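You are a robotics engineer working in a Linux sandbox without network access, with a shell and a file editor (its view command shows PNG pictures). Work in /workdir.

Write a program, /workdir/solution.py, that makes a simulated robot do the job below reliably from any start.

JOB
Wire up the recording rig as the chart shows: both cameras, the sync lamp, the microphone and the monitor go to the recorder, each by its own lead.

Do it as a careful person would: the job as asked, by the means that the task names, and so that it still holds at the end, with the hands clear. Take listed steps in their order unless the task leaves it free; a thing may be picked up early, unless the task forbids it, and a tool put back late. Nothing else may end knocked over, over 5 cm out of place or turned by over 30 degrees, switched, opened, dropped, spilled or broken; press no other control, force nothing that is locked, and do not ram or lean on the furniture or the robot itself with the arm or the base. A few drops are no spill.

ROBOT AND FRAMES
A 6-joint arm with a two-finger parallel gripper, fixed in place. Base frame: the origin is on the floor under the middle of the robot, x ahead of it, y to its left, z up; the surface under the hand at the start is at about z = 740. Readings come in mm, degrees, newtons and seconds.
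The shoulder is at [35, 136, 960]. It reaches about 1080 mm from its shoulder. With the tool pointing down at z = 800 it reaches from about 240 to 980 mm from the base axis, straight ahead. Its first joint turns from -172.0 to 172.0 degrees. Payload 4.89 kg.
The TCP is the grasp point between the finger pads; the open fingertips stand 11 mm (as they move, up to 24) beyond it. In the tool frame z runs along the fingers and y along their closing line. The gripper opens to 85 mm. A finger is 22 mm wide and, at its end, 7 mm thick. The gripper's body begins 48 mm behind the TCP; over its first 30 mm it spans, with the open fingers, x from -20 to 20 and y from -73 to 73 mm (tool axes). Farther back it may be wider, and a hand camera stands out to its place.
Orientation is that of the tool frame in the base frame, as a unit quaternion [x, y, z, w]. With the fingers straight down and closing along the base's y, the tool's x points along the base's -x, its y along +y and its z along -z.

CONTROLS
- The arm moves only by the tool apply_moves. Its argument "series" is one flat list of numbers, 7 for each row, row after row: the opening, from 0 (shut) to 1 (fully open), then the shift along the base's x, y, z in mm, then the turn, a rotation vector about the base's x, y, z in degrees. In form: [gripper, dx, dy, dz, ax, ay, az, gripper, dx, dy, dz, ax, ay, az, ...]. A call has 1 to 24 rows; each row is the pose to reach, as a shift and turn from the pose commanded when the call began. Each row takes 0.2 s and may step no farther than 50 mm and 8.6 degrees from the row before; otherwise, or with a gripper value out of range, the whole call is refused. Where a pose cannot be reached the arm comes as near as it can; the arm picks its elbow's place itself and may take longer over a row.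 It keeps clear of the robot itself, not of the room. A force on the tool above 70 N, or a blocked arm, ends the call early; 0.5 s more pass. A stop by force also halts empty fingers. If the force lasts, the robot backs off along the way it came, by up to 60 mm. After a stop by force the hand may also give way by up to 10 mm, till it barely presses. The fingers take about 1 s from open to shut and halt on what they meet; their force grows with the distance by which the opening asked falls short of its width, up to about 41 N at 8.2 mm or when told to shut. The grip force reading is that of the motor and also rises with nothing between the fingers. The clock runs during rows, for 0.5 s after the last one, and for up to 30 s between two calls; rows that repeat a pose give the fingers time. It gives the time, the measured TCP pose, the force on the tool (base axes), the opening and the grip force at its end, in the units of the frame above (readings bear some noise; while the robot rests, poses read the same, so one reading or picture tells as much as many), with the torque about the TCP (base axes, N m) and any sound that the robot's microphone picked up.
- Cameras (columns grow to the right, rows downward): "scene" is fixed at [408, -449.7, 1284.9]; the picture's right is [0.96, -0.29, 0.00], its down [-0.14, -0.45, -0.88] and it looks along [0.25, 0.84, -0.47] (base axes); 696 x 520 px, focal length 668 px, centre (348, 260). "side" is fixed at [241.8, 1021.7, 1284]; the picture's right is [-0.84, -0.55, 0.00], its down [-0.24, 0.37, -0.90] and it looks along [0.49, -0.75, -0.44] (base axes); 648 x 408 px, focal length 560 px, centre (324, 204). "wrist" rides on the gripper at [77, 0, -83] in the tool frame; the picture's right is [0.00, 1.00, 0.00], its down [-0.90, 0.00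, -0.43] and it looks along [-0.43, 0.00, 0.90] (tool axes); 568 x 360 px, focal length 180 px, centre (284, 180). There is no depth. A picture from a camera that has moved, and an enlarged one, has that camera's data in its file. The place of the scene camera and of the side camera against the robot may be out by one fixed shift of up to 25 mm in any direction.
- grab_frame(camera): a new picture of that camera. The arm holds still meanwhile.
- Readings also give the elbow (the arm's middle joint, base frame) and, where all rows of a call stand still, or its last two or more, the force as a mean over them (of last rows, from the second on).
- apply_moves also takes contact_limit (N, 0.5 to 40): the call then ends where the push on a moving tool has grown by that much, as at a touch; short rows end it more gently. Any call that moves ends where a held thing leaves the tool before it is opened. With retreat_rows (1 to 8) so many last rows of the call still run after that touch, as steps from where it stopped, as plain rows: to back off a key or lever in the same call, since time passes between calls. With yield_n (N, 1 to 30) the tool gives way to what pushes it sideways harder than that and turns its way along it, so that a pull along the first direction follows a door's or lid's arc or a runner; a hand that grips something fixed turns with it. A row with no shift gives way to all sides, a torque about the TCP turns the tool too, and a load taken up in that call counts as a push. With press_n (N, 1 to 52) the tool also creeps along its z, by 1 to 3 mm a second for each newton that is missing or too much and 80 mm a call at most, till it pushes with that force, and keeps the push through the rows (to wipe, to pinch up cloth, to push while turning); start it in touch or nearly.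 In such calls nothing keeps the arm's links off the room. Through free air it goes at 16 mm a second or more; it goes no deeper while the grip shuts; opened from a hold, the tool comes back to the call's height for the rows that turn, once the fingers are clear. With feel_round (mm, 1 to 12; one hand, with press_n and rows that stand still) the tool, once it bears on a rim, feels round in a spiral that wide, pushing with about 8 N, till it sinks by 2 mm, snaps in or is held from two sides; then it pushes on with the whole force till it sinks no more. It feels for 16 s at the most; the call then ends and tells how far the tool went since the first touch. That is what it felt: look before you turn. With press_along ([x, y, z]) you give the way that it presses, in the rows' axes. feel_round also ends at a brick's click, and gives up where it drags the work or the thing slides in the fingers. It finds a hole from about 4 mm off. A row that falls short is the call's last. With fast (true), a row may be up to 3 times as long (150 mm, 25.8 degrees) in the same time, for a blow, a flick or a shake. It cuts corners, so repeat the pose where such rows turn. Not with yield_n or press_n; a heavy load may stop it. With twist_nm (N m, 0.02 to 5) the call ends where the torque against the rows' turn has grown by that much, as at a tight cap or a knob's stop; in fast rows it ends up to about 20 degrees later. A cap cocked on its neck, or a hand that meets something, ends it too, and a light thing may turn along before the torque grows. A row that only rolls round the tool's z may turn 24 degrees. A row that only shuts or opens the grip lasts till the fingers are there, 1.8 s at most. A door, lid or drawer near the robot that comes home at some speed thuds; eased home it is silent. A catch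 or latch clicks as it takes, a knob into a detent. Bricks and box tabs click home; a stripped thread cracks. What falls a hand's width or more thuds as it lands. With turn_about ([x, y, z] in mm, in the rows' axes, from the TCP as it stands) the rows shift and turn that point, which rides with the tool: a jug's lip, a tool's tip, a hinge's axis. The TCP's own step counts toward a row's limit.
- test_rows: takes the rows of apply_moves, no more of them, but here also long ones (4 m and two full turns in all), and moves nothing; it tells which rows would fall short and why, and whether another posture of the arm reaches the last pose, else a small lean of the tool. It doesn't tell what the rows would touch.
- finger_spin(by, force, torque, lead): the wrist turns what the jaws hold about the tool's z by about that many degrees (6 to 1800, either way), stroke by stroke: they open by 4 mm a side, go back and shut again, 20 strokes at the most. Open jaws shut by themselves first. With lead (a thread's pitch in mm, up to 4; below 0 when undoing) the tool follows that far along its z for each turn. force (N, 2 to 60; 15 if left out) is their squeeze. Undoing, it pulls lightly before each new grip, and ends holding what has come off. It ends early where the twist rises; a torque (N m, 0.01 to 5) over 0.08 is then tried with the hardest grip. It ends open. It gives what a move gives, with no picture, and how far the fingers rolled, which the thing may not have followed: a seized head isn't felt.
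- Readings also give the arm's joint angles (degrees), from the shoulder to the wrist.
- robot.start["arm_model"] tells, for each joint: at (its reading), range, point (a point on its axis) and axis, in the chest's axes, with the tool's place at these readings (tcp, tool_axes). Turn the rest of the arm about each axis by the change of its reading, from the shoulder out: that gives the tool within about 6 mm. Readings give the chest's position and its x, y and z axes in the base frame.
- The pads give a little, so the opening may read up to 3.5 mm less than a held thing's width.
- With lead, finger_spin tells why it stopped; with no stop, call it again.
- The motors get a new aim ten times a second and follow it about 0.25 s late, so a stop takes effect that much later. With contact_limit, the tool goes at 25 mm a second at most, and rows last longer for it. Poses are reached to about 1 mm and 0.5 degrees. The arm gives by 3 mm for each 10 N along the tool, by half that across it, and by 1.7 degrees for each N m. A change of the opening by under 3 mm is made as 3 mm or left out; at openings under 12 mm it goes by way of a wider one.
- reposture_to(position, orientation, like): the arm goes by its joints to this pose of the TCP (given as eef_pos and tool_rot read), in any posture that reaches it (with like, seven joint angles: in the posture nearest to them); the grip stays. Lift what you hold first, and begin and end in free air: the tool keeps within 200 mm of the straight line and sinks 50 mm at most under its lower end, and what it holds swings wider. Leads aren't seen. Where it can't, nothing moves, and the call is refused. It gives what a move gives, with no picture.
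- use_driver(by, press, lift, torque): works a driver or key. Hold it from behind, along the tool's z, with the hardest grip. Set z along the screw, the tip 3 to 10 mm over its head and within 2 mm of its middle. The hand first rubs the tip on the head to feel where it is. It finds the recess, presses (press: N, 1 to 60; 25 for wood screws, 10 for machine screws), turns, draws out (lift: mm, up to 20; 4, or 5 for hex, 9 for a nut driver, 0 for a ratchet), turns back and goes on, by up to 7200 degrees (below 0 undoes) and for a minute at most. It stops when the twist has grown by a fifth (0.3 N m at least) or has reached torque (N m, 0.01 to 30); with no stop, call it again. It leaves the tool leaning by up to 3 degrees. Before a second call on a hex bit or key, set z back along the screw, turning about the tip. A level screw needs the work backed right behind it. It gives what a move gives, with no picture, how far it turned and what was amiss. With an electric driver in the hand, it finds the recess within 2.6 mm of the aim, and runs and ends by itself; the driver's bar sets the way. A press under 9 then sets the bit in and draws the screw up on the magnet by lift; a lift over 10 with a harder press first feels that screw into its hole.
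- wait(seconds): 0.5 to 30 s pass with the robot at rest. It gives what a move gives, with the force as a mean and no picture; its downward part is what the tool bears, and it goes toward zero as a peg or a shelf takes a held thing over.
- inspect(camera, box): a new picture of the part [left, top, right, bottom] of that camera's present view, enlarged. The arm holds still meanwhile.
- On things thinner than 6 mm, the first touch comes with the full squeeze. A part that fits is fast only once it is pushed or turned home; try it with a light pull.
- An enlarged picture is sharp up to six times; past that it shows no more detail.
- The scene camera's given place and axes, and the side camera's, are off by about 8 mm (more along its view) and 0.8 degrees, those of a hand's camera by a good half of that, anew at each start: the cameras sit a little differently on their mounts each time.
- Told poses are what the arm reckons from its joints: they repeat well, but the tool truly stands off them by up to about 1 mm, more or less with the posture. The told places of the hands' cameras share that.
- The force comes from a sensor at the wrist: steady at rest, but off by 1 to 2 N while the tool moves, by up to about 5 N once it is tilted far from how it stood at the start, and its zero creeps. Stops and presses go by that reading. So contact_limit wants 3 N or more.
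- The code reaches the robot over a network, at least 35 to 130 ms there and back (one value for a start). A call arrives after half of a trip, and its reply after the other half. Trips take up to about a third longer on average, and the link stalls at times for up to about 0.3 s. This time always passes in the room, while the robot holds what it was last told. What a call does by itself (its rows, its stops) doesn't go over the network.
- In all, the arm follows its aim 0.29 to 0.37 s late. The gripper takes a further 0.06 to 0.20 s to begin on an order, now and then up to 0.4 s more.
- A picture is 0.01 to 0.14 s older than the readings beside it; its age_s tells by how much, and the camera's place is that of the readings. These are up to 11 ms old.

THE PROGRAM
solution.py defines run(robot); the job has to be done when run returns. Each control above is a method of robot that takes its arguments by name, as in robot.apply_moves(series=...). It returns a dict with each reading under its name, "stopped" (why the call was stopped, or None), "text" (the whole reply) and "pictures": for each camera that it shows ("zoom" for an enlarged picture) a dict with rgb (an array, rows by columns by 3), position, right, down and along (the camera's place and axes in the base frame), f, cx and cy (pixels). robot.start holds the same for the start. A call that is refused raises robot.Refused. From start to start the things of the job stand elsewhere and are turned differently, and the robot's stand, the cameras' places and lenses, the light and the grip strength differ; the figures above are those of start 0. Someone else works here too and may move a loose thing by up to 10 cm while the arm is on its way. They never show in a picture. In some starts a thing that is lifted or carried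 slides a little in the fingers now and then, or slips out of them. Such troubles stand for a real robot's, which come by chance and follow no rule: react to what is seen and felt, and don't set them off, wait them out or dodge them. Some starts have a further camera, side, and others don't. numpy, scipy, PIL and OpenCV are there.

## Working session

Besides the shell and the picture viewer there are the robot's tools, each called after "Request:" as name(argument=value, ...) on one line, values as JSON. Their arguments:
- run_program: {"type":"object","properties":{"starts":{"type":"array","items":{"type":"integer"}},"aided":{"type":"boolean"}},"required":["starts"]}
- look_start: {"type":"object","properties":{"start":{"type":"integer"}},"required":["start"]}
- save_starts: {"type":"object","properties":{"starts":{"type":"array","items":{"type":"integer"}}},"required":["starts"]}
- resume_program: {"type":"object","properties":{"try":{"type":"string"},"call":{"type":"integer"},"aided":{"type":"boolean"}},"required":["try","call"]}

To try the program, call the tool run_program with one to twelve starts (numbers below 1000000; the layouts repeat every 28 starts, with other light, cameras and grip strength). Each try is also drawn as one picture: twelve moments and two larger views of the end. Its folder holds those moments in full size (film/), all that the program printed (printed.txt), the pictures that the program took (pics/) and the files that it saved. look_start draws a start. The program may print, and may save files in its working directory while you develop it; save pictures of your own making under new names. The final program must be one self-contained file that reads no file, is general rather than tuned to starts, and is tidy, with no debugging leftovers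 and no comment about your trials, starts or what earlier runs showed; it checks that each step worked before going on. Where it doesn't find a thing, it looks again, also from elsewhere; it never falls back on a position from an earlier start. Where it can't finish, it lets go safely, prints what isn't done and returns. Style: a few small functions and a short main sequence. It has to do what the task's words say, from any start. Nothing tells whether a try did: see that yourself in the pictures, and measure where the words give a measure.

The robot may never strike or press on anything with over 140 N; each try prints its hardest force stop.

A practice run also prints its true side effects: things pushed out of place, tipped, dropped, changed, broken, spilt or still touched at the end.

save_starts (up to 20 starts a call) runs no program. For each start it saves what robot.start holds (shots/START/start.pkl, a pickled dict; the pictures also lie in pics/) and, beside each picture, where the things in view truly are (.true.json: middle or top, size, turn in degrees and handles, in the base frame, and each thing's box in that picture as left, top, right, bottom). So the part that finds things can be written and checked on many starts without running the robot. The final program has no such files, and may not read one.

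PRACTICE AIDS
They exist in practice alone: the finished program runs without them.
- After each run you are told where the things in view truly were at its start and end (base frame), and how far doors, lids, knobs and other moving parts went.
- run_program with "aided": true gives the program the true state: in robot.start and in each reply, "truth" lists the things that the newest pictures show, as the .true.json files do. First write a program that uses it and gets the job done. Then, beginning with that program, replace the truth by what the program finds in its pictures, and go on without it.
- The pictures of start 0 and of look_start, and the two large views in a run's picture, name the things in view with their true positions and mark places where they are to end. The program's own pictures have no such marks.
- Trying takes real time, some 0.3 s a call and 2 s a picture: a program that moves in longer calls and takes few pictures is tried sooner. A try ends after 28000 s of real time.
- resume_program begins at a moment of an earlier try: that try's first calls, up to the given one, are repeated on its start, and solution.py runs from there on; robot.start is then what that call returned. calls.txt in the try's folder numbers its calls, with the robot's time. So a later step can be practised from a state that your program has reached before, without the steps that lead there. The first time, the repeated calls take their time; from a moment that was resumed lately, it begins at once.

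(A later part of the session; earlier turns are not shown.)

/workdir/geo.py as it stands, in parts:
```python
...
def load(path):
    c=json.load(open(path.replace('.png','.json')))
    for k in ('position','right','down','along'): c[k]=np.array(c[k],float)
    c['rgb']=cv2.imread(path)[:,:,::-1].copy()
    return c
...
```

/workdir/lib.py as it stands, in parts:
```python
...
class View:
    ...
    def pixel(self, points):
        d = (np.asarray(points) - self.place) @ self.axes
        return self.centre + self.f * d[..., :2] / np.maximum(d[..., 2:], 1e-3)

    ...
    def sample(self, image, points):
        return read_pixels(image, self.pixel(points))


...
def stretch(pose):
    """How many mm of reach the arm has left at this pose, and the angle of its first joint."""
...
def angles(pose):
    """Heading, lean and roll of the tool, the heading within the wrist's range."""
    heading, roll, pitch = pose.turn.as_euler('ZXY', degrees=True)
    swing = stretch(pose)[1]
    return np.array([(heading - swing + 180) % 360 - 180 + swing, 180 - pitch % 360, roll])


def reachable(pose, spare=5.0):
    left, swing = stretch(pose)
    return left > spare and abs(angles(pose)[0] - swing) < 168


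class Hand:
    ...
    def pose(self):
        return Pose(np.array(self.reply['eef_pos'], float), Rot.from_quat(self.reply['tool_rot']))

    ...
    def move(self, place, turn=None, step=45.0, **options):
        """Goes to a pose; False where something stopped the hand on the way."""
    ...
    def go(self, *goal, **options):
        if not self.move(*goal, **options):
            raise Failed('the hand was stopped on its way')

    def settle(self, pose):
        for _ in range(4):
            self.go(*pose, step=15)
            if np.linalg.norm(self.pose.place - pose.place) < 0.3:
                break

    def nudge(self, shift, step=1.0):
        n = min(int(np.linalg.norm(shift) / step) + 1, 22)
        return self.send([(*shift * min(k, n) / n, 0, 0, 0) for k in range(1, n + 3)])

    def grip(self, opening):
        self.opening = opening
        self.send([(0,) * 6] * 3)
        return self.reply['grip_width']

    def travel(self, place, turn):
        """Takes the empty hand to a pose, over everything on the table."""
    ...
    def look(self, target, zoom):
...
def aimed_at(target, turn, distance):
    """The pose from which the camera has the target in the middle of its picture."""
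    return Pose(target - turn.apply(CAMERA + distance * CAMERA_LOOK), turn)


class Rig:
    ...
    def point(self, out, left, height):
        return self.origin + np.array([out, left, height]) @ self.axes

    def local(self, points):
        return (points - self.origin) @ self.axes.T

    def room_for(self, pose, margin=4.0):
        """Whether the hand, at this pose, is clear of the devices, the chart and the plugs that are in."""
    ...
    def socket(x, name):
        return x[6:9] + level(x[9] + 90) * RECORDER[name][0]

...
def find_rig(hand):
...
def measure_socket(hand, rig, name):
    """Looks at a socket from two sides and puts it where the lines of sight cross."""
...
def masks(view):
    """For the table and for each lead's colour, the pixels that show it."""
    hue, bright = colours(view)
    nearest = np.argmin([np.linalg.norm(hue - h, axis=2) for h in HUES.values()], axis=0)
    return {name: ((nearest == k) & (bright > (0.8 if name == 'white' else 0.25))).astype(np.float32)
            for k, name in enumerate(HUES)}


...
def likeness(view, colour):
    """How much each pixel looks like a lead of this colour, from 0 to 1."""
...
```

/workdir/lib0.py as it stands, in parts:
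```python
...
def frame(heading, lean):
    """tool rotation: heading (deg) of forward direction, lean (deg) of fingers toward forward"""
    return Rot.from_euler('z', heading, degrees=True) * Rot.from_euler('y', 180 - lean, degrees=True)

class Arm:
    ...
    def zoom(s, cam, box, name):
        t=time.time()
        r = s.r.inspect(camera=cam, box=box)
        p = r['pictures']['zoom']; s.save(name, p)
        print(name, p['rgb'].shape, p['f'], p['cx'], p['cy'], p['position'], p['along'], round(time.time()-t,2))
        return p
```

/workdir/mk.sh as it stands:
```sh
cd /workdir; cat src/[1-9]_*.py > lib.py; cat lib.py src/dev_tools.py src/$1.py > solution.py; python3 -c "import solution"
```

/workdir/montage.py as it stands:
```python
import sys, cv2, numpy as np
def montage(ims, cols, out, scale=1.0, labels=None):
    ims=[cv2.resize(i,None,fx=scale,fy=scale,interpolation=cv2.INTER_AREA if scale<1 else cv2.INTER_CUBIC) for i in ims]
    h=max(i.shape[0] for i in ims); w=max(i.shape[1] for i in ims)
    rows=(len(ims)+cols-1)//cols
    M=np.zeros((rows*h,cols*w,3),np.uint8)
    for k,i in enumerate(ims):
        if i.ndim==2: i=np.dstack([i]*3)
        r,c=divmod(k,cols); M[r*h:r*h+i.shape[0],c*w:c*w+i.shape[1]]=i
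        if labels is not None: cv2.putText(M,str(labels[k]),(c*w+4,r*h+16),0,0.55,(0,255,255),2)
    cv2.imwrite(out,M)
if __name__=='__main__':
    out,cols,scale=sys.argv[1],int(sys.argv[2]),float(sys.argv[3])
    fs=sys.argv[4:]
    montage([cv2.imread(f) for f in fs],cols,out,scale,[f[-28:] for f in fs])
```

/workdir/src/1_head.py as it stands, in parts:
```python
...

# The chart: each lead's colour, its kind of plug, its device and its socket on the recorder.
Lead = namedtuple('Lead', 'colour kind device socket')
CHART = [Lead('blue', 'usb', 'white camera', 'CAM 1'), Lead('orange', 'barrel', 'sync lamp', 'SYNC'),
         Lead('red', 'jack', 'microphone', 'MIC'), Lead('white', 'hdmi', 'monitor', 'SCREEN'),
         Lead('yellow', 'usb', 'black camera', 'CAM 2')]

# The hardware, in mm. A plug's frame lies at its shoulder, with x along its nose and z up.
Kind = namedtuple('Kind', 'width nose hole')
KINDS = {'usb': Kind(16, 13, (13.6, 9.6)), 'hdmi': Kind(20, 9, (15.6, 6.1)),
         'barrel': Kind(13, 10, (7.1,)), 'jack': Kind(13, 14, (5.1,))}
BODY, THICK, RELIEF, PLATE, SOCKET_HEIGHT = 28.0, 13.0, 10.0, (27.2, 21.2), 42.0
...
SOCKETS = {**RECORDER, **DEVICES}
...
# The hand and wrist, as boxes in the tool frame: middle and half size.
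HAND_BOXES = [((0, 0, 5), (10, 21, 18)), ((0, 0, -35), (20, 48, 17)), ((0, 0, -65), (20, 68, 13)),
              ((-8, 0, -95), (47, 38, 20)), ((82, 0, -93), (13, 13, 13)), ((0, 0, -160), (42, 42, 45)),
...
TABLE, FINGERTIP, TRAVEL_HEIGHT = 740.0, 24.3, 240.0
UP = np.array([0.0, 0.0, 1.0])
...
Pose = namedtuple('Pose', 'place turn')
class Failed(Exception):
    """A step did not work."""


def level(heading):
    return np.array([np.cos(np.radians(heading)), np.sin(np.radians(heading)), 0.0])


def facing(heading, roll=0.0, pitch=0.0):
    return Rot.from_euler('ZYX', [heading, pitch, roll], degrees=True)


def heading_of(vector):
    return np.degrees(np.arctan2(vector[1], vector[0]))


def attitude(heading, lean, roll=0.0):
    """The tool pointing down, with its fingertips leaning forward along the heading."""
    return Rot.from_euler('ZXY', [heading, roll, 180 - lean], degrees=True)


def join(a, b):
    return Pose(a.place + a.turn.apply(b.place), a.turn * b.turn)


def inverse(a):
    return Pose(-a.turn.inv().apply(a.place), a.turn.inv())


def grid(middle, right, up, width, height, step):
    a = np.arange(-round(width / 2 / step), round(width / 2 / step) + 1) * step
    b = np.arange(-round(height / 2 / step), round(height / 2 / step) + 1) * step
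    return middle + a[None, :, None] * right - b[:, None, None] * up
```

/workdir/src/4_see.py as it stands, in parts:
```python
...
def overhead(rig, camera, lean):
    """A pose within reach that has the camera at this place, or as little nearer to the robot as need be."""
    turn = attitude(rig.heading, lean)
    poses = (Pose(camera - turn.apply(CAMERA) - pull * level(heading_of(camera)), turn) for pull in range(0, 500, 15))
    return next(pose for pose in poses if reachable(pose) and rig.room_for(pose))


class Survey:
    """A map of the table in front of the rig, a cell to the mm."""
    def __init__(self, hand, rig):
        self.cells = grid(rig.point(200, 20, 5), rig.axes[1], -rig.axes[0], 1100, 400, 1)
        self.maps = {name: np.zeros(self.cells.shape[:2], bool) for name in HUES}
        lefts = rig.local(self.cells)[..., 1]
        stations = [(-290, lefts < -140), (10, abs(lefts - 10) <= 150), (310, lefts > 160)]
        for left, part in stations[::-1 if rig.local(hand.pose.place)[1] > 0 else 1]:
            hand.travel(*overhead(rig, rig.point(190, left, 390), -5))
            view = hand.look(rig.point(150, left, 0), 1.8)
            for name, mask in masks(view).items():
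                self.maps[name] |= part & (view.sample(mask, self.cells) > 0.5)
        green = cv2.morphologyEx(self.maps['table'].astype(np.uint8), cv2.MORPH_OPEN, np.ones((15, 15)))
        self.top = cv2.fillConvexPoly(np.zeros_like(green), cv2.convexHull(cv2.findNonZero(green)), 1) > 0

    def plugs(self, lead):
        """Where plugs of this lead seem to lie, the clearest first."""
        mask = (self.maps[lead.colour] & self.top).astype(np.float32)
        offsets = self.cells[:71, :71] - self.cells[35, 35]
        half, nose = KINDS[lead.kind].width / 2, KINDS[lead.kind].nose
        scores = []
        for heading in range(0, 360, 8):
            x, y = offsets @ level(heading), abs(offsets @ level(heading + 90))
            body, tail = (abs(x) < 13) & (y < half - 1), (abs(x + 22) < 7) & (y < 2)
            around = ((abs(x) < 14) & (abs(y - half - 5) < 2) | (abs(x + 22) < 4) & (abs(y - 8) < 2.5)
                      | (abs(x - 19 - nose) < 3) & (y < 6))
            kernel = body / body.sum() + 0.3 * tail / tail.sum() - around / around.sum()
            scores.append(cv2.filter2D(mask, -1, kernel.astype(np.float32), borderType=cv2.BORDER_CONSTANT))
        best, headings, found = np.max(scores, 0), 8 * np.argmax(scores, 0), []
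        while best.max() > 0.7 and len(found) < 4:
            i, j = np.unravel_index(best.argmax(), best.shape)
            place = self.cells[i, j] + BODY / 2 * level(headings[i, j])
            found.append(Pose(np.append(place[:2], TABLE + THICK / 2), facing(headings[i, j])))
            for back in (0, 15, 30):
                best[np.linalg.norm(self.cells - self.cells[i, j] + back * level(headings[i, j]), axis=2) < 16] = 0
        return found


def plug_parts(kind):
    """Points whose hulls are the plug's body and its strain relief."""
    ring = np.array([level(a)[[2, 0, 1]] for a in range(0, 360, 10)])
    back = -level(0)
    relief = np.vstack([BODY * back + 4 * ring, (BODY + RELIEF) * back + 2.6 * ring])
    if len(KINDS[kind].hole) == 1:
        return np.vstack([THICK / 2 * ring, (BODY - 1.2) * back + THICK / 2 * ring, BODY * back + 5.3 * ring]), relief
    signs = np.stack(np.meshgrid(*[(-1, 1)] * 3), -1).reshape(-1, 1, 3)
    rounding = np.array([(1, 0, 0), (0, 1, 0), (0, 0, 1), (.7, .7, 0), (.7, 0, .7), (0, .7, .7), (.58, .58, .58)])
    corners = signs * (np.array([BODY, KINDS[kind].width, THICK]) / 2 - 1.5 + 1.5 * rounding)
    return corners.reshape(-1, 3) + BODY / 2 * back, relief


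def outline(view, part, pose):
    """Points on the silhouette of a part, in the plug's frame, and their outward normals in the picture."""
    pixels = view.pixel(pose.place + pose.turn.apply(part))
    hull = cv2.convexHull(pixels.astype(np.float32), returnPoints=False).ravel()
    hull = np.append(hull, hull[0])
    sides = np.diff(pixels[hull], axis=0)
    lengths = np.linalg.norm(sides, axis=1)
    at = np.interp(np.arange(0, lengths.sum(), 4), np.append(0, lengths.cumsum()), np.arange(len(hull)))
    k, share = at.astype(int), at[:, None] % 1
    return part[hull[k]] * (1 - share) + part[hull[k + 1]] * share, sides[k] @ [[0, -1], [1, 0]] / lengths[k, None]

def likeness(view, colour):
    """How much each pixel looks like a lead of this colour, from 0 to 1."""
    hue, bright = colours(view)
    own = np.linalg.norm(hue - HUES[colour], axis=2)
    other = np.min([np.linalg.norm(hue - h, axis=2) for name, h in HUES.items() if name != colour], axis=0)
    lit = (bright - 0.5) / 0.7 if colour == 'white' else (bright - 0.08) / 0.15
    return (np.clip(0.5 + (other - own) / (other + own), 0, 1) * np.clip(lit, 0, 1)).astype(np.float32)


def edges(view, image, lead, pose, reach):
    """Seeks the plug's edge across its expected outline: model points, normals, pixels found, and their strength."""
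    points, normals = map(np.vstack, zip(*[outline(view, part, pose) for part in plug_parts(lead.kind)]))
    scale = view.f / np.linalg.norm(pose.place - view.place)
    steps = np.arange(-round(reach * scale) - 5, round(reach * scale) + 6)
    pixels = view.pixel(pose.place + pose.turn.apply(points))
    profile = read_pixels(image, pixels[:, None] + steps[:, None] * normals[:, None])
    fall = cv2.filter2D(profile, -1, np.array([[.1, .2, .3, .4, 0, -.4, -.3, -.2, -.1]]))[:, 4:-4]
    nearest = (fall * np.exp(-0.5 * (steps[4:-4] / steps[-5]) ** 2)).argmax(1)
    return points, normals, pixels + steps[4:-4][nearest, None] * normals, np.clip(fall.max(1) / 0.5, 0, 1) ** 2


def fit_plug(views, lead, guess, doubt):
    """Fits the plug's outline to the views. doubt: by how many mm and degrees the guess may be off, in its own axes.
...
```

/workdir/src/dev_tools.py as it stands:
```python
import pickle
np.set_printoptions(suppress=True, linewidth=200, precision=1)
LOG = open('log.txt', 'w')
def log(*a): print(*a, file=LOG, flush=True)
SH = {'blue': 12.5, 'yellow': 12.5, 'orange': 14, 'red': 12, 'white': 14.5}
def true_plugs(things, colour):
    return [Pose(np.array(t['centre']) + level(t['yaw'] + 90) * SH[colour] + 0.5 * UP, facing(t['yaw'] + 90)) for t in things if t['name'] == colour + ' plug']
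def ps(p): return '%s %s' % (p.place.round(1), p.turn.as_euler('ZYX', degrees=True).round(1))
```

```bash
cd /workdir
cat > t_like.py <<'EOF'
from lib import *
import glob,sys
from montage import montage
class V: pass
def most(run,colour,n):
    out=[]
    for f in sorted(glob.glob(run+'/pics/*zoom.png')):
        v=V(); v.rgb=cv2.imread(f)[:,:,::-1].copy(); m=masks(v)[colour][130:230,234:334].mean()
        if m>0.25: out.append((f,v))
    return out
ims=[];lab=[]
for run,c,ks in (('runs/012_start1','yellow',(0,1)),('runs/012_start25','white',(-6,-5,-2))):
    o=most(run,c,3); print(len(o))
    for k in ks:
        f,v=o[k]; ims+= [v.rgb[40:320,134:434,::-1].copy(),(likeness(v,c)*255).astype(np.uint8)[40:320,134:434]]; lab+=[f[-12:],'']
montage(ims,6,'v/a.png',0.8,lab)
EOF
python3 t_like.py
```

```text
4
15
```

View /workdir/v/a.png

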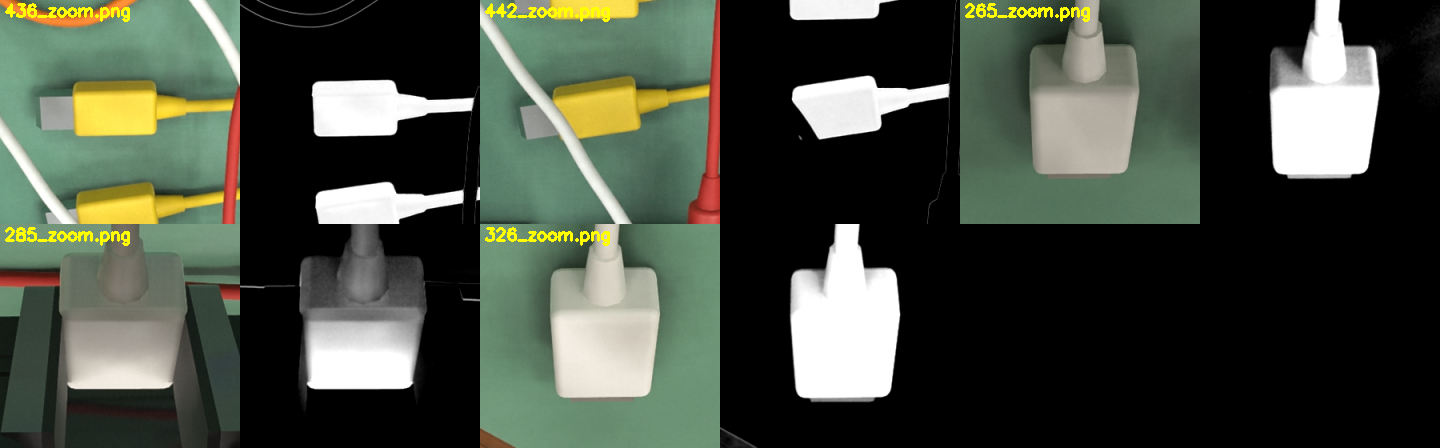

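```bash
cd /workdir; python3 - <<'EOF'
p='src/4_see.py'; s=open(p).read()
s=s.replace("""    lit = (bright - 0.5) / 0.7 if colour == 'white' else (bright - 0.08) / 0.15
    return (np.clip(0.5 + (other - own) / (other + own), 0, 1) * np.clip(lit, 0, 1)).astype(np.float32)
""","""    lit = (bright - 0.3) / 0.35 if colour == 'white' else (bright - 0.08) / 0.15
    return (np.clip((other / (other + own) - 0.25) / 0.35, 0, 1) * np.clip(lit, 0, 1)).astype(np.float32)
""")
s=s.replace("""    scale = view.f / np.linalg.norm(pose.place - view.place)
""","""    if lead.colour == 'white':
        beside_nose = (points[:, 0] < -2) | (abs(points[:, 1]) > 7.5)
        points, normals = points[beside_nose], normals[beside_nose]
    scale = view.f / np.linalg.norm(pose.place - view.place)
""")
s=s.replace("""        self.cells = grid(""","""        self.rig, self.cells = rig, grid(""").replace("(rig.point(200, 20, 5), rig.axes[1], -rig.axes[0], 1100, 400, 1)","(rig.point(200, 0, 5), rig.axes[1], -rig.axes[0], 1160, 400, 1)")
s=s.replace("""        mask = (self.maps[lead.colour] & self.top).astype(np.float32)
""","""        mask = (self.maps[lead.colour] & self.top & (self.from_anchor(lead) > 50)).astype(np.float32)
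""")
s=s.replace("""    def plugs(self, lead):""",'''    def distances(self, place):
        return np.linalg.norm(self.cells[..., :2] - place[:2], axis=2)

    def from_anchor(self, lead):
        """Each cell's distance from the end of the lead that is plugged in, if one is."""
        ends = [self.distances(self.rig.sockets[name]) for name in (lead.device, lead.socket) if name in self.rig.filled]
        return ends[0] if ends else np.full(self.top.shape, 300.0)

    def plugs(self, lead):''')
s=s.replace("best[np.linalg.norm(self.cells - self.cells[i, j] + back * level(headings[i, j]), axis=2) < 16] = 0","best[self.distances(self.cells[i, j] - back * level(headings[i, j])) < 16] = 0")
s=s.replace("len(found) < 4","len(found) < 3")
s=s.replace("""        return found

""",'''        return found

    def free_spot(self, lead, near):
        """A place on the table, within the lead's reach, with room for the hand round a plug."""
        clear, edge = (cv2.distanceTransform(np.pad(mask[1:-1, 1:-1], 1).astype(np.uint8), cv2.DIST_L2, 3)
                       for mask in (self.top & self.maps['table'], self.top))
        out = self.rig.local(self.cells)[..., 0]
        score = (np.minimum(clear, 45) - 0.1 * self.distances(near) - np.maximum(130 - out, 0)
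                 - np.maximum(70 - edge, 0) - np.maximum(self.from_anchor(lead) - 350, 0))
        return self.cells.reshape(-1, 3)[score.argmax()] * [1, 1, 0] + TABLE * UP

    def handles(self, lead, cost):
        """Places where the lead's cord lies free for the fingers, with its heading there, by rising cost."""
        own = self.maps[lead.colour] & self.top
        offsets = self.cells[:45, :45] - self.cells[22, 22]
        own_near, table_near = np.pad(own, 22), np.pad(self.maps['table'], 22)
        spots = np.argwhere(own & (self.from_anchor(lead) > 150))[::5]
        for i, j in sorted(spots, key=lambda spot: cost[tuple(spot)]):
            cord = offsets[own_near[i:i + 45, j:j + 45] & (np.linalg.norm(offsets, axis=2) < 12)]
            if len(cord) > 50:
                middle, heading = cord.mean(0), heading_of(np.linalg.eigh(np.cov(cord.T))[1][:, -1])
                x, y = abs((offsets - middle) @ level(heading)), abs((offsets - middle) @ level(heading + 90))
                if table_near[i:i + 45, j:j + 45][(x < 12) & (y > 4.5) & (y < 16)].mean() > 0.97:
                    yield self.cells[i, j] + middle, heading

''',1)
open(p,'w').write(s)
p='src/1_head.py'; s=open(p).read()
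a=s.index("# The chart:"); b=s.index("# The hardware")
s=s[:a]+'''# The chart: each lead's colour, its kind of plug, its device and its socket on the recorder.
Lead = namedtuple('Lead', 'colour kind device socket')
CHART = [Lead('white', 'hdmi', 'monitor', 'SCREEN'), Lead('yellow', 'usb', 'black camera', 'CAM 2'),
         Lead('orange', 'barrel', 'sync lamp', 'SYNC'), Lead('red', 'jack', 'microphone', 'MIC'),
         Lead('blue', 'usb', 'white camera', 'CAM 1')]

'''+s[b:]
s=s.replace("((0, 0, -35), (20, 48, 17)), ((0, 0, -65), (20, 68, 13)),","((0, 0, -32), (18, 48, 14)), ((0, 0, -65), (16, 66, 13)),")
open(p,'w').write(s)
EOF
cat > src/5_do.py <<'EOF'
def along(pose, distance):
    return pose.place + pose.turn.apply([distance, 0, 0])


def flat(pose):
    return Pose(pose.place, facing(heading_of(pose.turn.apply(level(0)))))


def grasp_of(lean, back=6.0):
    """The tool in the frame of a plug: the fingers this far behind its shoulder, their tips just above its underside."""
    s, c = np.sin(np.radians(lean)), np.cos(np.radians(lean))
    return Pose(np.array([-8 * c - 21.3 * s - back, 0, 21.3 * c + 8 * s + 4 - THICK / 2]), attitude(0, lean))


def seated(rig, name, skew=0.0):
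    """The pose of a plug that is home in this socket, yawed and rolled by skew about the middle of its nose."""
    turn = facing(rig.heading + skew, skew)
    return Pose(rig.sockets[name] + 8 * level(rig.heading) - turn.apply([8, 0, 0]), turn)


def least_skew(rig, name, grasp):
    """By how many degrees a plug has to be held askew for the arm to reach this socket; None if it can't."""
    return next((skew for skew in range(9) if reachable(join(seated(rig, name, skew), grasp), 5 - skew)), None)


def choose_grasp(rig, plug, names):
    """The grasp and the socket for a plug: with room for the hand here, and the straightest way in there."""
    grasps = [grasp_of(lean) for lean in (30, 35, 26, 40, 44, 48)]
    grasps = [g for g in grasps if reachable(join(flat(plug), g)) and rig.room_for(join(flat(plug), g))]
    for name in names:
        options = [g for g in grasps if least_skew(rig, name, g) is not None]
        if options:
            return max(options, key=lambda g: min(stretch(join(seated(rig, name), g))[0], 20)), name
    return None, None


def look_at_plug(hand, rig, lead, guess):
    """Measures a plug from above. Gives the view and the plug's pose, which is None where no plug lies."""
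    middle = along(guess, -BODY / 2)
    hand.opening = 85
    hand.travel(*overhead(rig, middle + 270 * UP + 85 * rig.axes[0], 0))
    view = hand.look(middle, 6)
    plug, share = fit_lying([view], lead, guess, 20)
    log('  look', round(share, 2), ps(plug))
    return view, plug if share > 0.42 else None


def fit_lying(views, lead, guess, doubt):
    """Fits a plug that lies on the table, flat or on its side."""
    rolls = (0, 90) if len(KINDS[lead.kind].hole) == 2 else (0,)
    heights = TABLE + np.array([THICK, KINDS[lead.kind].width]) / 2
    guesses = [Pose(np.append(guess.place[:2], z), flat(guess).turn * facing(0, roll)) for roll, z in zip(rolls, heights)]
    freedom = [[doubt, doubt, 3 * len(views) - 2, 3, 4, 2 * doubt], [doubt, 3 * len(views) - 2, doubt, 3, 2 * doubt, 4]]
    return max((fit_plug(views, lead, g, f) for g, f in zip(guesses, freedom)), key=lambda fit: fit[1])


def clutter(view, lead, plug):
    """How many square mm of other things lie on the plug or where the fingers go."""
    seen = masks(view)
    body = cv2.convexHull(view.pixel(plug.place + plug.turn.apply(plug_parts(lead.kind)[0]))).astype(np.int32)
    own = cv2.fillConvexPoly(np.zeros_like(seen['table']), body, 1)
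    fine = np.maximum(seen['table'], seen[lead.colour] * cv2.dilate(own, np.ones((9, 9))))
    fine = cv2.morphologyEx(fine, cv2.MORPH_CLOSE, np.ones((7, 7)))
    x, y, _ = flat(plug).turn.as_matrix().T
    zone = grid(along(plug, -15) - 2 * UP, x, y, 22, KINDS[lead.kind].width + 22, 1)
    return np.sum(view.sample(fine, zone) < 0.5)


def pick_up(hand, lead, above, plug, grasp):
    """Takes a plug off the table. Gives its pose in the tool's frame."""
    width = KINDS[lead.kind].width
    hand.opening = width + 9
    tool = join(flat(plug), grasp)
    hand.travel(tool.place + 35 * UP, tool.turn)
    plug, share = fit_lying([above, hand.look(along(plug, -BODY / 2), 5)], lead, plug, 10)
    log('  refit', round(share, 2), ps(plug))
    if share < 0.4:
        raise Failed('the plug is no longer where it was')
    middle = Pose(along(plug, -20), flat(plug).turn)
    tool = join(Pose(along(middle, 20), middle.turn), grasp)
    hand.settle(Pose(tool.place + 18 * UP, tool.turn))
    hand.move(*tool, contact_limit=5)
    short = hand.pose.place[2] - tool.place[2]
    if short > 3.5:
        raise Blocked('something lies under the fingers')
    hand.grip(0)
    log('  grip', round(short, 1), hand.reply['grip_width'], hand.reply['grasp_force'])
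    if width > THICK and abs(hand.reply['grip_width'] - THICK) < 1:
        topple(hand, middle)
    if abs(hand.reply['grip_width'] - width) > 1.2:
        raise Blocked('the fingers did not close on the plug alone')
    held = join(inverse(hand.pose), Pose(plug.place, middle.turn))
    return Pose(held.place * [1, 0, 1], attitude(0, angles(hand.pose)[1]).inv())


def topple(hand, plug):
    raise Blocked('the plug lay on its side')


def carry(hand, rig, held, name):
    """Brings the held plug in front of its socket, stopping where its cord catches."""
    tool, here = join(seated(rig, name), inverse(held)), hand.pose.place
    out, left, _ = rig.local(here + 0.15 * (tool.place - here))
    hand.go(here + 30 * UP, contact_limit=6)
    hand.go(rig.point(max(out, 150), left, 120), contact_limit=6)
    hand.go(tool.place + 110 * rig.axes[0] + 60 * UP, tool.turn, contact_limit=6)
    hand.go(tool.place + 40 * rig.axes[0] + 40 * UP, tool.turn, contact_limit=6)


def see_held(hand, lead, held):
    """Measures how the plug sits in the fingers now."""
    guess = join(hand.pose, held)
    plug, share = fit_plug([hand.look(along(guess, -BODY / 2), 4.5)], lead, guess, [1.5, 1, 1.5, 1, 6, 1])
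    log('  held', round(share, 2), ps(join(inverse(guess), plug)), hand.reply['grip_width'])
    if share < 0.3 or abs(hand.reply['grip_width'] - KINDS[lead.kind].width) > 1.5:
        raise Failed('the plug is not in the fingers')
    return join(inverse(hand.pose), plug)


def push(hand, ahead, home, nose, limit):
    """Pushes on in short steps, giving way to the sides, until the plug snaps in, bears on the plate or sticks.

    Then eases off, and tells whether the nose is in the socket."""
    hand.nudge(0 * ahead)
    zero, aside, trace = hand.force, np.zeros(3), []
    for _ in range(30):
        moved = hand.nudge(1.5 * ahead + np.clip(aside / 8, -0.6, 0.6))
        gap, force = (home - hand.pose.place) @ ahead, (zero - hand.force) @ ahead
        inside, snapped = gap < (nose + 3) / 2, 'snap' in hand.reply['text']
        aside = hand.force - zero + force * ahead
        if force > 2: trace.append('%.1f:%.0f(%.0f)%s' % (gap, force, np.linalg.norm(aside), 'S' * snapped))
        if snapped or not moved or gap < -5 or force > (limit if inside else 11):
            break
    log('  push', ' '.join(trace), '' if moved else 'SHORT')
    hand.nudge(-force / 2.8 * ahead + np.clip(aside / 8, -1, 1))
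    return inside or snapped


def let_go(hand, rig, lead):
    hand.grip(KINDS[lead.kind].width + 10)
    hand.go(hand.pose.place + 25 * UP + 15 * rig.axes[0])


def see_gap(hand, rig, lead, name):
    """By how many mm the plug in this socket stands off from home; None where there is none."""
    home = seated(rig, name)
    view = hand.look(along(home, -BODY / 2), 5)
    fits = [fit_plug([view], lead, Pose(along(home, -gap), home.turn), [20, 1.5, 0.5, 1, 2, 3]) for gap in (0, 7)]
    plug, share = max(fits, key=lambda fit: fit[1])
    off = join(inverse(home), plug).place
    log('  seen', name, round(share, 2), off)
    return -off[0] if share > 0.35 and abs(off[1]) < 4 else None


def push_home(hand, rig, lead, name, gap):
    """Presses a plug that stands off right in, with the fingers behind its body."""
    place, turn = grasp_of(40, BODY + 2)
    tools = (join(Pose(rig.sockets[name], facing(rig.heading, roll)), Pose(place - 5 * UP, turn)) for roll in range(0, 40, 4))
    home = next(tool for tool in tools if reachable(tool, 15))
    start = home.place + gap * rig.axes[0]
    hand.opening = 20
    hand.go(start + 30 * UP, home.turn)
    hand.go(start, home.turn, contact_limit=5)
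    hand.grip(0)
    push(hand, -rig.axes[0], home.place + 4 * -rig.axes[0], 99, 32)
    let_go(hand, rig, lead)


def make_fast(hand, rig, lead, name):
    """Checks by sight that the plug is home, and presses it in if it is not."""
    for attempt in range(3):
        gap = see_gap(hand, rig, lead, name)
        if gap is None or gap < 1.5 or attempt == 2:
            break
        push_home(hand, rig, lead, name, gap)
    (rig.filled.discard if gap is None else rig.filled.add)(name)
    return gap is not None and gap < 1.5


def plug_in(hand, rig, lead, held, name):
    ahead, nose = -rig.axes[0], KINDS[lead.kind].nose
    skew = least_skew(rig, name, inverse(held))
    if skew is None:
        raise Failed(f'{name} is out of reach')
    for left, up in [(0, 0), (0, 1.8), (0, -1.8), (1.5, 0), (-1.5, 0), (0, 3.5), (0, -3.5)]:
        tool = join(seated(rig, name, skew), inverse(held))
        hand.go(tool.place - (nose + 20) * ahead, tool.turn, contact_limit=8)
        held = see_held(hand, lead, held)
        tool = join(seated(rig, name, skew), inverse(held))
        hand.settle(Pose(tool.place - (nose + 3) * ahead + left * rig.axes[1] + up * UP, tool.turn))
        if push(hand, ahead, tool.place, nose, 15 if skew > 3 else 23):
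            let_go(hand, rig, lead)
            return make_fast(hand, rig, lead, name)
        hand.nudge(-10 * ahead, 3)
    raise Failed(f'the plug does not enter {name}')


def lay_down(hand, spot, turn=None):
    """Lets go of whatever the fingers hold, on the table at this spot if its cord reaches that far."""
    here = hand.pose.place
    if hand.opening == 0 and hand.reply['grip_width'] > 1 and here[2] > TABLE + 40:
        hand.move([*spot[:2], max(here[2], TABLE + 90)], turn, contact_limit=5)
        hand.move([*hand.pose.place[:2], TABLE + FINGERTIP + 3], contact_limit=4)
    hand.grip(min(hand.reply['grip_width'] + 10, 85))
    hand.move(hand.pose.place + 50 * UP)


def fetch(hand, rig, survey, lead, plug):
    """Draws a plug that can't be taken where it is, or isn't in sight, into the open by its cord."""
    if plug is None:
        cost = -survey.from_anchor(lead) - rig.local(survey.cells)[..., 0] / 10
    else:
        cost = survey.distances(along(plug, -80))
    for spot, heading in survey.handles(lead, cost):
        tools = [Pose(np.append(spot[:2], TABLE + FINGERTIP), attitude(h, 0)) for h in (heading, heading + 180)]
        tools = [tool for tool in tools if reachable(tool) and rig.room_for(tool)]
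        if tools:
            break
    else:
        raise Failed(f'the {lead.colour} lead is not to be got at')
    tool = min(tools, key=lambda tool: abs(angles(tool)[0]))
    log('  fetch at', rig.local(spot), heading)
    hand.opening = 16
    hand.travel(tool.place + 20 * UP, tool.turn)
    hand.move(tool.place - 2 * UP, tool.turn, contact_limit=4)
    hand.nudge(0.5 * UP)
    if not 1 < hand.grip(0) < 9:
        raise Failed('the cord is not in the fingers')
    goal, spin = survey.free_spot(lead, spot if plug is None else plug.place), 0
    if plug is None:
        hand.go(tool.place + 0.3 * (goal - tool.place) + 170 * UP, contact_limit=5)
    else:
        away = level(heading) * np.sign(level(heading) @ (spot - plug.place))
        drawn = Pose(tool.place + 8 * UP + 60 * away + 20 * rig.axes[0], tool.turn)
        if reachable(drawn) and rig.room_for(drawn):
            hand.go(drawn.place, contact_limit=5)
        hand.go(hand.pose.place + 50 * UP + 25 * rig.axes[0], contact_limit=5)
        spin = np.clip(-0.5 * heading_of(plug.turn.apply(level(0))), -60, 60)
        goal = goal + facing(spin).apply(spot - along(plug, -BODY / 2))
    lay_down(hand, goal, facing(spin) * tool.turn)


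def advance(hand, rig, survey, lead, names, tried):
    """Plugs in one end of the lead, or else moves the lead so that this can be done."""
    lying = []
    for guess in survey.plugs(lead):
        above, plug = look_at_plug(hand, rig, lead, guess)
        if plug is None:
            continue
        lying.append(plug)
        grasp, name = choose_grasp(rig, plug, names)
        log('  clutter', clutter(above, lead, plug), 'lean', grasp and round(angles(grasp)[1]), name)
        if grasp and clutter(above, lead, plug) < 25 and all(np.linalg.norm(plug.place - p) > 8 for p in tried):
            try:
                held = pick_up(hand, lead, above, plug, grasp)
            except Blocked:
                tried.append(plug.place)
                raise
            carry(hand, rig, held, name)
            return plug_in(hand, rig, lead, held, name)
        if len(lying) == len(names):
            break
    fetch(hand, rig, survey, lead, max(lying, key=lambda plug: rig.local(plug.place)[0], default=None))


def wire(hand, rig, lead):
    tried = []
    for _ in range(8):
        names = [name for name in (lead.device, lead.socket) if name not in rig.filled]
        if not names:
            return
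        hand.opening = 85
        survey = Survey(hand, rig)
        log(lead.colour, names, 't', hand.reply['t']); dump(survey)
        try:
            advance(hand, rig, survey, lead, names, tried)
        except Failed as trouble:
            log('  FAILED', trouble, hand.reply['stopped'], rig.local(hand.pose.place))
            lay_down(hand, survey.free_spot(lead, hand.pose.place))


def check(hand, rig):
    """Looks at every socket. Gives those that don't hold their plug."""
    loose = []
    ends = sorted(((name, lead) for lead in CHART for name in (lead.device, lead.socket)), key=lambda end: -SOCKETS[end[0]][0])
    hand.opening = 85
    for k, (name, lead) in enumerate(ends):
        poses = (aimed_at(rig.sockets[name] - aside * rig.axes[1], attitude(rig.heading, 28), 210) for aside in range(0, 300, 20))
        (hand.go if k else hand.travel)(*next(pose for pose in poses if reachable(pose)))
        if not make_fast(hand, rig, lead, name):
            loose.append(name)
    return loose


def run(robot):
    hand = Hand(robot)
    rig = find_rig(hand)
    for name in sorted(SOCKETS, key=SOCKETS.get):
        rig.sockets[name] = measure_socket(hand, rig, name)
    for _ in range(2):
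        for lead in CHART:
            wire(hand, rig, lead)
        loose = check(hand, rig)
        if not loose:
            break
    hand.travel(rig.point(300, -100, 330), attitude(0, 10))
    print('not done:', loose)
EOF
cat >> src/1_head.py <<'EOF'
EOF
python3 - <<'EOF'
p='/workdir/src/1_head.py'; s=open(p).read()
s=s.replace('''    """A step did not work."""

''','''    """A step did not work."""


class Blocked(Failed):
    """A plug can't be taken as it lies."""

''')
open(p,'w').write(s)
p='/workdir/src/5_do.py'; s=open(p).read()
s=s.replace("plug_parts(lead.kind)[0]))).astype(np.int32)","plug_parts(lead.kind)[0])).astype(np.int32))")
open(p,'w').write(s)
EOF
cat >> src/dev_tools.py <<'EOF'
COL = {'table': (110, 150, 110), 'white': (255, 255, 255), 'blue': (255, 80, 0), 'orange': (0, 140, 255), 'red': (0, 0, 220), 'yellow': (0, 240, 240)}
NS = [0]
def dump(s):
    im = np.zeros((*s.top.shape, 3), np.uint8)
    for n, m in s.maps.items(): im[m] = COL[n]
    im[~s.top] //= 3
    cv2.imwrite('map%02d.png' % NS[0], im[:, ::-1]); NS[0] += 1
EOF
echo > src/none.py; sh mk.sh none
```

```text
(no output)
```

Request:
run_program(starts=[25,1,0])

```text
start 25: the program ran to its end; ended at 3126 s after 2181 calls; force stops 0; side effects: rr orange lead a on the floor; rr orange lead b on the floor; rr white lead a on the floor; rr white lead b on the floor; picture: runs/014_start25/film.png
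truly, at the start (base frame, mm): blue lead middle [591.0, 184.0, 743.0]; blue plug middle [619.0, 330.0, 746.0], turned -19.0 degrees; blue plug middle [657.0, 317.0, 746.0], turned -19.0 degrees; orange lead middle [557.0, 529.0, 743.0]; orange plug middle [509.0, 389.0, 746.0], turned 169.0 degrees; orange plug middle [549.0, 384.0, 746.0], turned 168.0 degrees; red lead middle [702.0, 38.0, 743.0]; red plug middle [686.0, 186.0, 746.0], turned -2.0 degrees; red plug middle [726.0, 185.0, 746.0], turned -2.0 degrees; white lead middle [623.0, 681.0, 743.0]; white plug middle [559.0, 549.0, 746.0], turned 164.0 degrees; white plug middle [598.0, 536.0, 746.0], turned 162.0 degrees; yellow lead middle [691.0, 566.0, 743.0]; yellow plug middle [613.0, 446.0, 746.0], turned 146.0 degrees; yellow plug middle [646.0, 424.0, 746.0], turned 146.0 degrees
truly, at the end (base frame, mm): blue lead middle [429.0, 737.0, 627.0]; blue plug middle [409.0, 735.0, 382.0], turned 8.0 degrees; blue plug middle [582.0, 733.0, 750.0], turned -127.0 degrees; orange lead middle [339.0, 382.0, 8.0]; orange plug middle [360.0, 237.0, 7.0], turned 28.0 degrees; orange plug middle [361.0, 261.0, 8.0], turned 41.0 degrees; red lead middle [599.0, 473.0, 758.0]; red plug middle [738.0, 570.0, 782.0], turned -89.0 degrees; red plug middle [736.0, 393.0, 782.0], turned -90.0 degrees; white lead middle [424.0, 208.0, 4.0]; white plug middle [461.0, 320.0, 6.0], turned 5.0 degrees; white plug middle [500.0, 344.0, 8.0], turned -20.0 degrees; yellow lead middle [653.0, 144.0, 758.0]; yellow plug middle [737.0, 255.0, 782.0], turned 90.0 degrees; yellow plug middle [737.0, -15.0, 782.0], turned -90.0 degrees
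not done: ['white camera', 'sync lamp', 'CAM 1', 'SYNC', 'SCREEN', 'monitor', 'black camera']

start 1: the program ran to its end; ended at 2040 s after 1537 calls; force stops 0; side effects: none; picture: runs/014_start1/film.png
truly, at the start (base frame, mm): blue lead middle [536.0, 24.0, 743.0]; blue plug middle [562.0, 170.0, 746.0], turned -18.0 degrees; blue plug middle [600.0, 158.0, 746.0], turned -18.0 degrees; orange lead middle [392.0, 516.0, 743.0]; orange plug middle [377.0, 370.0, 746.0], turned -178.0 degrees; orange plug middle [417.0, 372.0, 746.0], turned -178.0 degrees; red lead middle [531.0, 202.0, 743.0]; red plug middle [514.0, 339.0, 746.0], turned 18.0 degrees; red plug middle [552.0, 351.0, 746.0], turned 18.0 degrees; white lead middle [488.0, 629.0, 743.0]; white plug middle [459.0, 486.0, 746.0], turned 172.0 degrees; white plug middle [499.0, 483.0, 746.0], turned 175.0 degrees; yellow lead middle [565.0, 628.0, 743.0]; yellow plug middle [563.0, 482.0, 746.0], turned -178.0 degrees; yellow plug middle [603.0, 483.0, 746.0], turned -170.0 degrees
truly, at the end (base frame, mm): blue lead middle [550.0, 502.0, 768.0]; blue plug middle [519.0, 271.0, 750.0], turned -57.0 degrees; blue plug middle [637.0, 705.0, 782.0], turned -89.0 degrees; orange lead middle [518.0, 500.0, 757.0]; orange plug middle [636.0, 610.0, 782.0], turned -90.0 degrees; orange plug middle [635.0, 389.0, 782.0], turned -91.0 degrees; red lead middle [512.0, 425.0, 757.0]; red plug middle [638.0, 343.0, 782.0], turned -90.0 degrees; red plug middle [637.0, 520.0, 782.0], turned -90.0 degrees; white lead middle [566.0, 198.0, 768.0]; white plug middle [635.0, 251.0, 782.0], turned -90.0 degrees; white plug middle [635.0, 75.0, 782.0], turned -90.0 degrees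; yellow lead middle [541.0, 121.0, 757.0]; yellow plug middle [637.0, -65.0, 782.0], turned -90.0 degrees; yellow plug middle [638.0, 205.0, 782.0], turned -90.0 degrees
not done: ['CAM 1', 'black camera']

start 0: the program crashed; ended at 2215 s after 1496 calls; force stops 0; side effects: none; picture: runs/014_start0/film.png
truly, at the start (base frame, mm): blue lead middle [724.0, 35.0, 743.0]; blue plug middle [727.0, 183.0, 746.0], turned -9.0 degrees; blue plug middle [767.0, 177.0, 746.0], turned -9.0 degrees; orange lead middle [552.0, 484.0, 743.0]; orange plug middle [562.0, 337.0, 746.0], turned -168.0 degrees; orange plug middle [601.0, 346.0, 746.0], turned -168.0 degrees; red lead middle [690.0, 143.0, 743.0]; red plug middle [662.0, 274.0, 746.0], turned 29.0 degrees; red plug middle [697.0, 293.0, 746.0], turned 29.0 degrees; white lead middle [657.0, 560.0, 743.0]; white plug middle [610.0, 432.0, 746.0], turned 149.0 degrees; white plug middle [644.0, 412.0, 746.0], turned 149.0 degrees; yellow lead middle [711.0, 636.0, 743.0]; yellow plug middle [700.0, 488.0, 746.0], turned -177.0 degrees; yellow plug middle [740.0, 490.0, 746.0], turned -177.0 degrees
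truly, at the end (base frame, mm): blue lead middle [605.0, 615.0, 752.0]; blue plug middle [555.0, 612.0, 748.0], turned 170.0 degrees; blue plug middle [781.0, 700.0, 782.0], turned -77.0 degrees; orange lead middle [623.0, 552.0, 749.0]; orange plug middle [710.0, 409.0, 747.0], turned -139.0 degrees; orange plug middle [786.0, 610.0, 782.0], turned -89.0 degrees; red lead middle [663.0, 428.0, 763.0]; red plug middle [787.0, 343.0, 782.0], turned -90.0 degrees; red plug middle [788.0, 520.0, 782.0], turned -90.0 degrees; white lead middle [639.0, 362.0, 747.0]; white plug middle [707.0, 347.0, 750.0], turned -49.0 degrees; white plug middle [718.0, 242.0, 753.0], turned -10.0 degrees; yellow lead middle [681.0, 133.0, 754.0]; yellow plug middle [641.0, 373.0, 748.0], turned 20.0 degrees; yellow plug middle [785.0, -63.0, 782.0], turned -96.0 degrees
Traceback (most recent call last):
  File "solution.py", line 791, in run
    loose = check(hand, rig)
  File "solution.py", line 777, in check
    (hand.go if k else hand.travel)(*next(pose for pose in poses if reachable(pose)))
    ~~~~~~~~~~~~~~~~~~~~~~~~~~~~~~~^^^^^^^^^^^^^^^^^^^^^^^^^^^^^^^^^^^^^^^^^^^^^^^^^^
  File "solution.py", line 191, in travel
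    self.go([*place[:2], max(place[2], height)], turn)
    ~~~~~~~^^^^^^^^^^^^^^^^^^^^^^^^^^^^^^^^^^^^^^^^^^^
  File "solution.py", line 169, in go
    raise Failed('the hand was stopped on its way')
<run_path>.Failed: the hand was stopped on its way
```

```bash
cd /workdir; cat > lg.sh <<'EOF'
# lg.sh run from to
sed -e 's/  */ /g; s/\[ /[/g; s/stopped in row [0-9]*: the force on the tool changed.*tool got/GUARD/; s/the hand was stopped on its way/stopped/' runs/$1/log.txt | sed -n "$2,$3p" | cut -c1-${4:-170}
EOF
sh lg.sh 014_start25 1 50; echo; sh lg.sh 014_start0 1 36
```

```text
white ['monitor', 'SCREEN'] t 64.5
 look 0.81 [554.2 534.9 746.6] [-105.9 0.7 -0.7]
 clutter 76 lean 30 monitor
 look 0.81 [592.7 522.4 746.5] [-107.9 0.3 -0. ]
 clutter 116 lean 30 monitor
 fetch at [175.3 234.6 5. ] 71.15366787831734
white ['monitor', 'SCREEN'] t 116.0
 look 0.81 [596.5 524.5 746.5] [-87.4 0.2 0. ]
 clutter 0 lean 30 monitor
 refit 0.66 [596.6 524.4 746.4] [-87.8 -0.4 -0.8]
 grip -0.4 20.0 26.1
 held 0.37 [-3.9 -1.1 6.8] [-2. -19.6 0.3] 20.0
 push 8.9:4(0) 8.7:8(1) 8.5:13(1) 
 held 0.51 [0.3 -0.3 -0.2] [-0.8 -0.5 -0. ] 20.0
 push 8.9:4(1) 8.8:10(2) 8.6:14(3) 
 held 0.53 [0.1 0.1 -0.4] [-0.2 -0.6 -0.1] 20.0
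 push 8.7:4(1) 8.6:6(1) 8.3:10(1) 8.0:14(1) 
 held 0.54 [0.2 -0. -0. ] [-0.1 0.3 -0. ] 20.0
 push 8.3:5(1) 8.0:9(1) 7.9:12(1) 
 held 0.53 [0.1 -0.1 -0.2] [0. -0.1 -0.1] 20.0
 push 8.4:3(0) 8.2:5(0) 7.9:8(1) 7.7:11(0) 
 held 0.55 [0.3 0.1 0. ] [-0. 0.6 -0.1] 20.0
 push 7.6:7(1) 7.5:10(2) 7.5:13(2) 
 held 0.55 [-0.3 0. -0.4] [-0.1 0.2 -0.1] 20.0
 push 8.3:3(1) 7.9:8(1) 7.7:11(0) 7.4:16(1) 
 FAILED the plug does not enter monitor None [31.3 -244.8 57.9]
white ['monitor', 'SCREEN'] t 329.3
 look 0.79 [494.7 549.2 746.6] [113.8 0.6 0.7]
 clutter 150 lean 30 monitor
 look 0.81 [630.9 60. 746.6] [-19.2 0.1 -0.5]
 clutter 0 lean 30 monitor
 refit 0.63 [630.8 60. 746.3] [-18.8 3.3 -0. ]
 grip 0.2 20.0 25.5
 held 0.39 [-0.7 -1.9 6.7] [-2.8 -13. 0.3] 20.0
 push 8.2:3(1) 7.9:9(2) 7.8:12(2) 
 held 0.47 [0. 0.3 -2.2] [-0.5 3.1 -0. ] 20.0
 push 8.8:4(1) 8.7:8(2) 8.6:12(3) 
 held 0.43 [0.1 -0.2 -4.4] [-0.1 4.1 0.6] 20.0
 push 8.7:4(1) 8.6:9(2) 8.3:13(2) 
 held 0.5 [0. 0.2 3.4] [0. -1. -0.9] 20.0
 push 8.5:3(1) 8.4:9(2) 8.3:12(3) 
 held 0.41 [-0.1 -0.2 -3.4] [-0.1 -2.4 0.6] 20.0
 push 8.6:2(0) 8.4:8(1) 8.2:13(1) 
 held 0.34 [-0.1 0.3 0.7] [-0.1 -5.7 0.2] 20.0
 push 7.3:3(0) 6.6:7(2) 6.0:10(3) 5.7:14(2) 5.4:17(3) 5.3:20(4) 4.7:25(5) 
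 seen monitor 0.21 [-24.8 -4.2 0. ]
white ['monitor', 'SCREEN'] t 499.5
 look 0.79 [494.2 549.8 746.6] [113. 0.8 0.8]
 clutter 153 lean 30 monitor
 look 0.78 [732.2 118.3 752.4] [7.5 0.3 -0. ]

white ['monitor', 'SCREEN'] t 73.8
 look 0.8 [635.9 398.7 746.6] [-120.4 0.6 -0.5]
 clutter 0 lean 30 monitor
 refit 0.64 [636. 398.7 746.4] [-120.9 0.3 -0.6]
 grip -0.4 19.9 40.8
 held 0.44 [-3.8 0.2 6.6] [0.9 -16.1 -0.2] 19.9
 push 9.1:3(1) 8.9:10(2) 8.8:14(2) 
 held 0.42 [0. -0.2 0.1] [0.4 -0.8 0. ] 19.9
 push 8.6:3(1) 8.4:10(1) 8.3:13(2) 
 held 0.42 [0.3 0.3 0.1] [0.1 -1.9 0. ] 19.9
 push 7.8:2(0) 7.5:7(1) 7.6:11(1) 
 held 0.44 [0. 0.1 0. ] [0.1 0.5 0. ] 19.9
 push 8.1:7(1) 7.9:11(1) 7.8:13(0) 
 held 0.45 [-0.7 0.1 -5.6] [0.1 12.5 0.1] 19.9
 push 8.9:2(0) 8.9:8(1) 8.8:11(1) 
 held 0.46 [-0.3 -0. 3. ] [0.5 -6. 0. ] 19.9
 push 8.6:7(2) 8.5:10(2) 8.5:13(2) 
 held 0.42 [0. 0.2 0.1] [-0. -0.5 0.1] 19.9
 push 9.0:3(1) 8.9:8(2) 8.7:14(2) 
 FAILED the plug does not enter monitor None [36.3 -245.5 58. ]
white ['monitor', 'SCREEN'] t 283.8
 look 0.76 [655.6 -17.6 746.6] [-29.3 -0.1 -0. ]
 clutter 0 lean 30 monitor
 refit 0.51 [654.2 -17.8 750.8] [-30.7 -7.7 52.4]
 grip 0.1 20.7 40.7
 held 0.29 [-2.2 0.5 2.9] [1.8 -11.4 0.1] 20.7
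 FAILED the plug is not in the fingers None [52. -245.8 59.7]
white ['monitor', 'SCREEN'] t 345.6
 look 0.76 [626.9 153.3 746.6] [-34.2 0. -0.2]
 clutter 0 lean 30 monitor
 refit 0.46 [625.5 153.2 750.7] [-35.4 -5.2 52.1]
 grip 0.2 20.4 41.0
 held 0.33 [-1.8 0.8 1.8] [2.1 -9.3 1.2] 20.4
 push 9.6:2(0) 9.5:6(1) 9.4:10(2) 9.2:16(2) 
 held 0.42 [0.5 0.3 -1.2] [1.2 0.9 0.4] 20.4
 push 9.4:5(1) 9.4:11(3) 9.4:13(2) 
```

```bash
cd /workdir; cat > t_held.py <<'EOF'
from lib import *
import glob,sys,json
from montage import montage
class V: pass
def zooms(run,z):
    return [f for f in sorted(glob.glob(run+'/pics/*zoom.png'),key=lambda f:int(f.split('/')[-1].split('_')[0])) if abs(json.load(open(f[:-3]+'json'))['f']/180-z)<0.1]
if __name__=='__main__':
    ims=[]
    for run,ks in (('runs/014_start0',(0,7)),('runs/014_start25',(0,)),('runs/014_start1',(0,))):
        Z=zooms(run,4.5)
        for k in ks:
            v=V(); v.rgb=cv2.imread(Z[k])[:,:,::-1].copy()
            ims+=[v.rgb[20:340,104:464,::-1].copy(),(likeness(v,'white')*255).astype(np.uint8)[20:340,104:464]]
    montage(ims,4,'v/a.png',0.9)
EOF
python3 t_held.py
```

```text
(no output)
```

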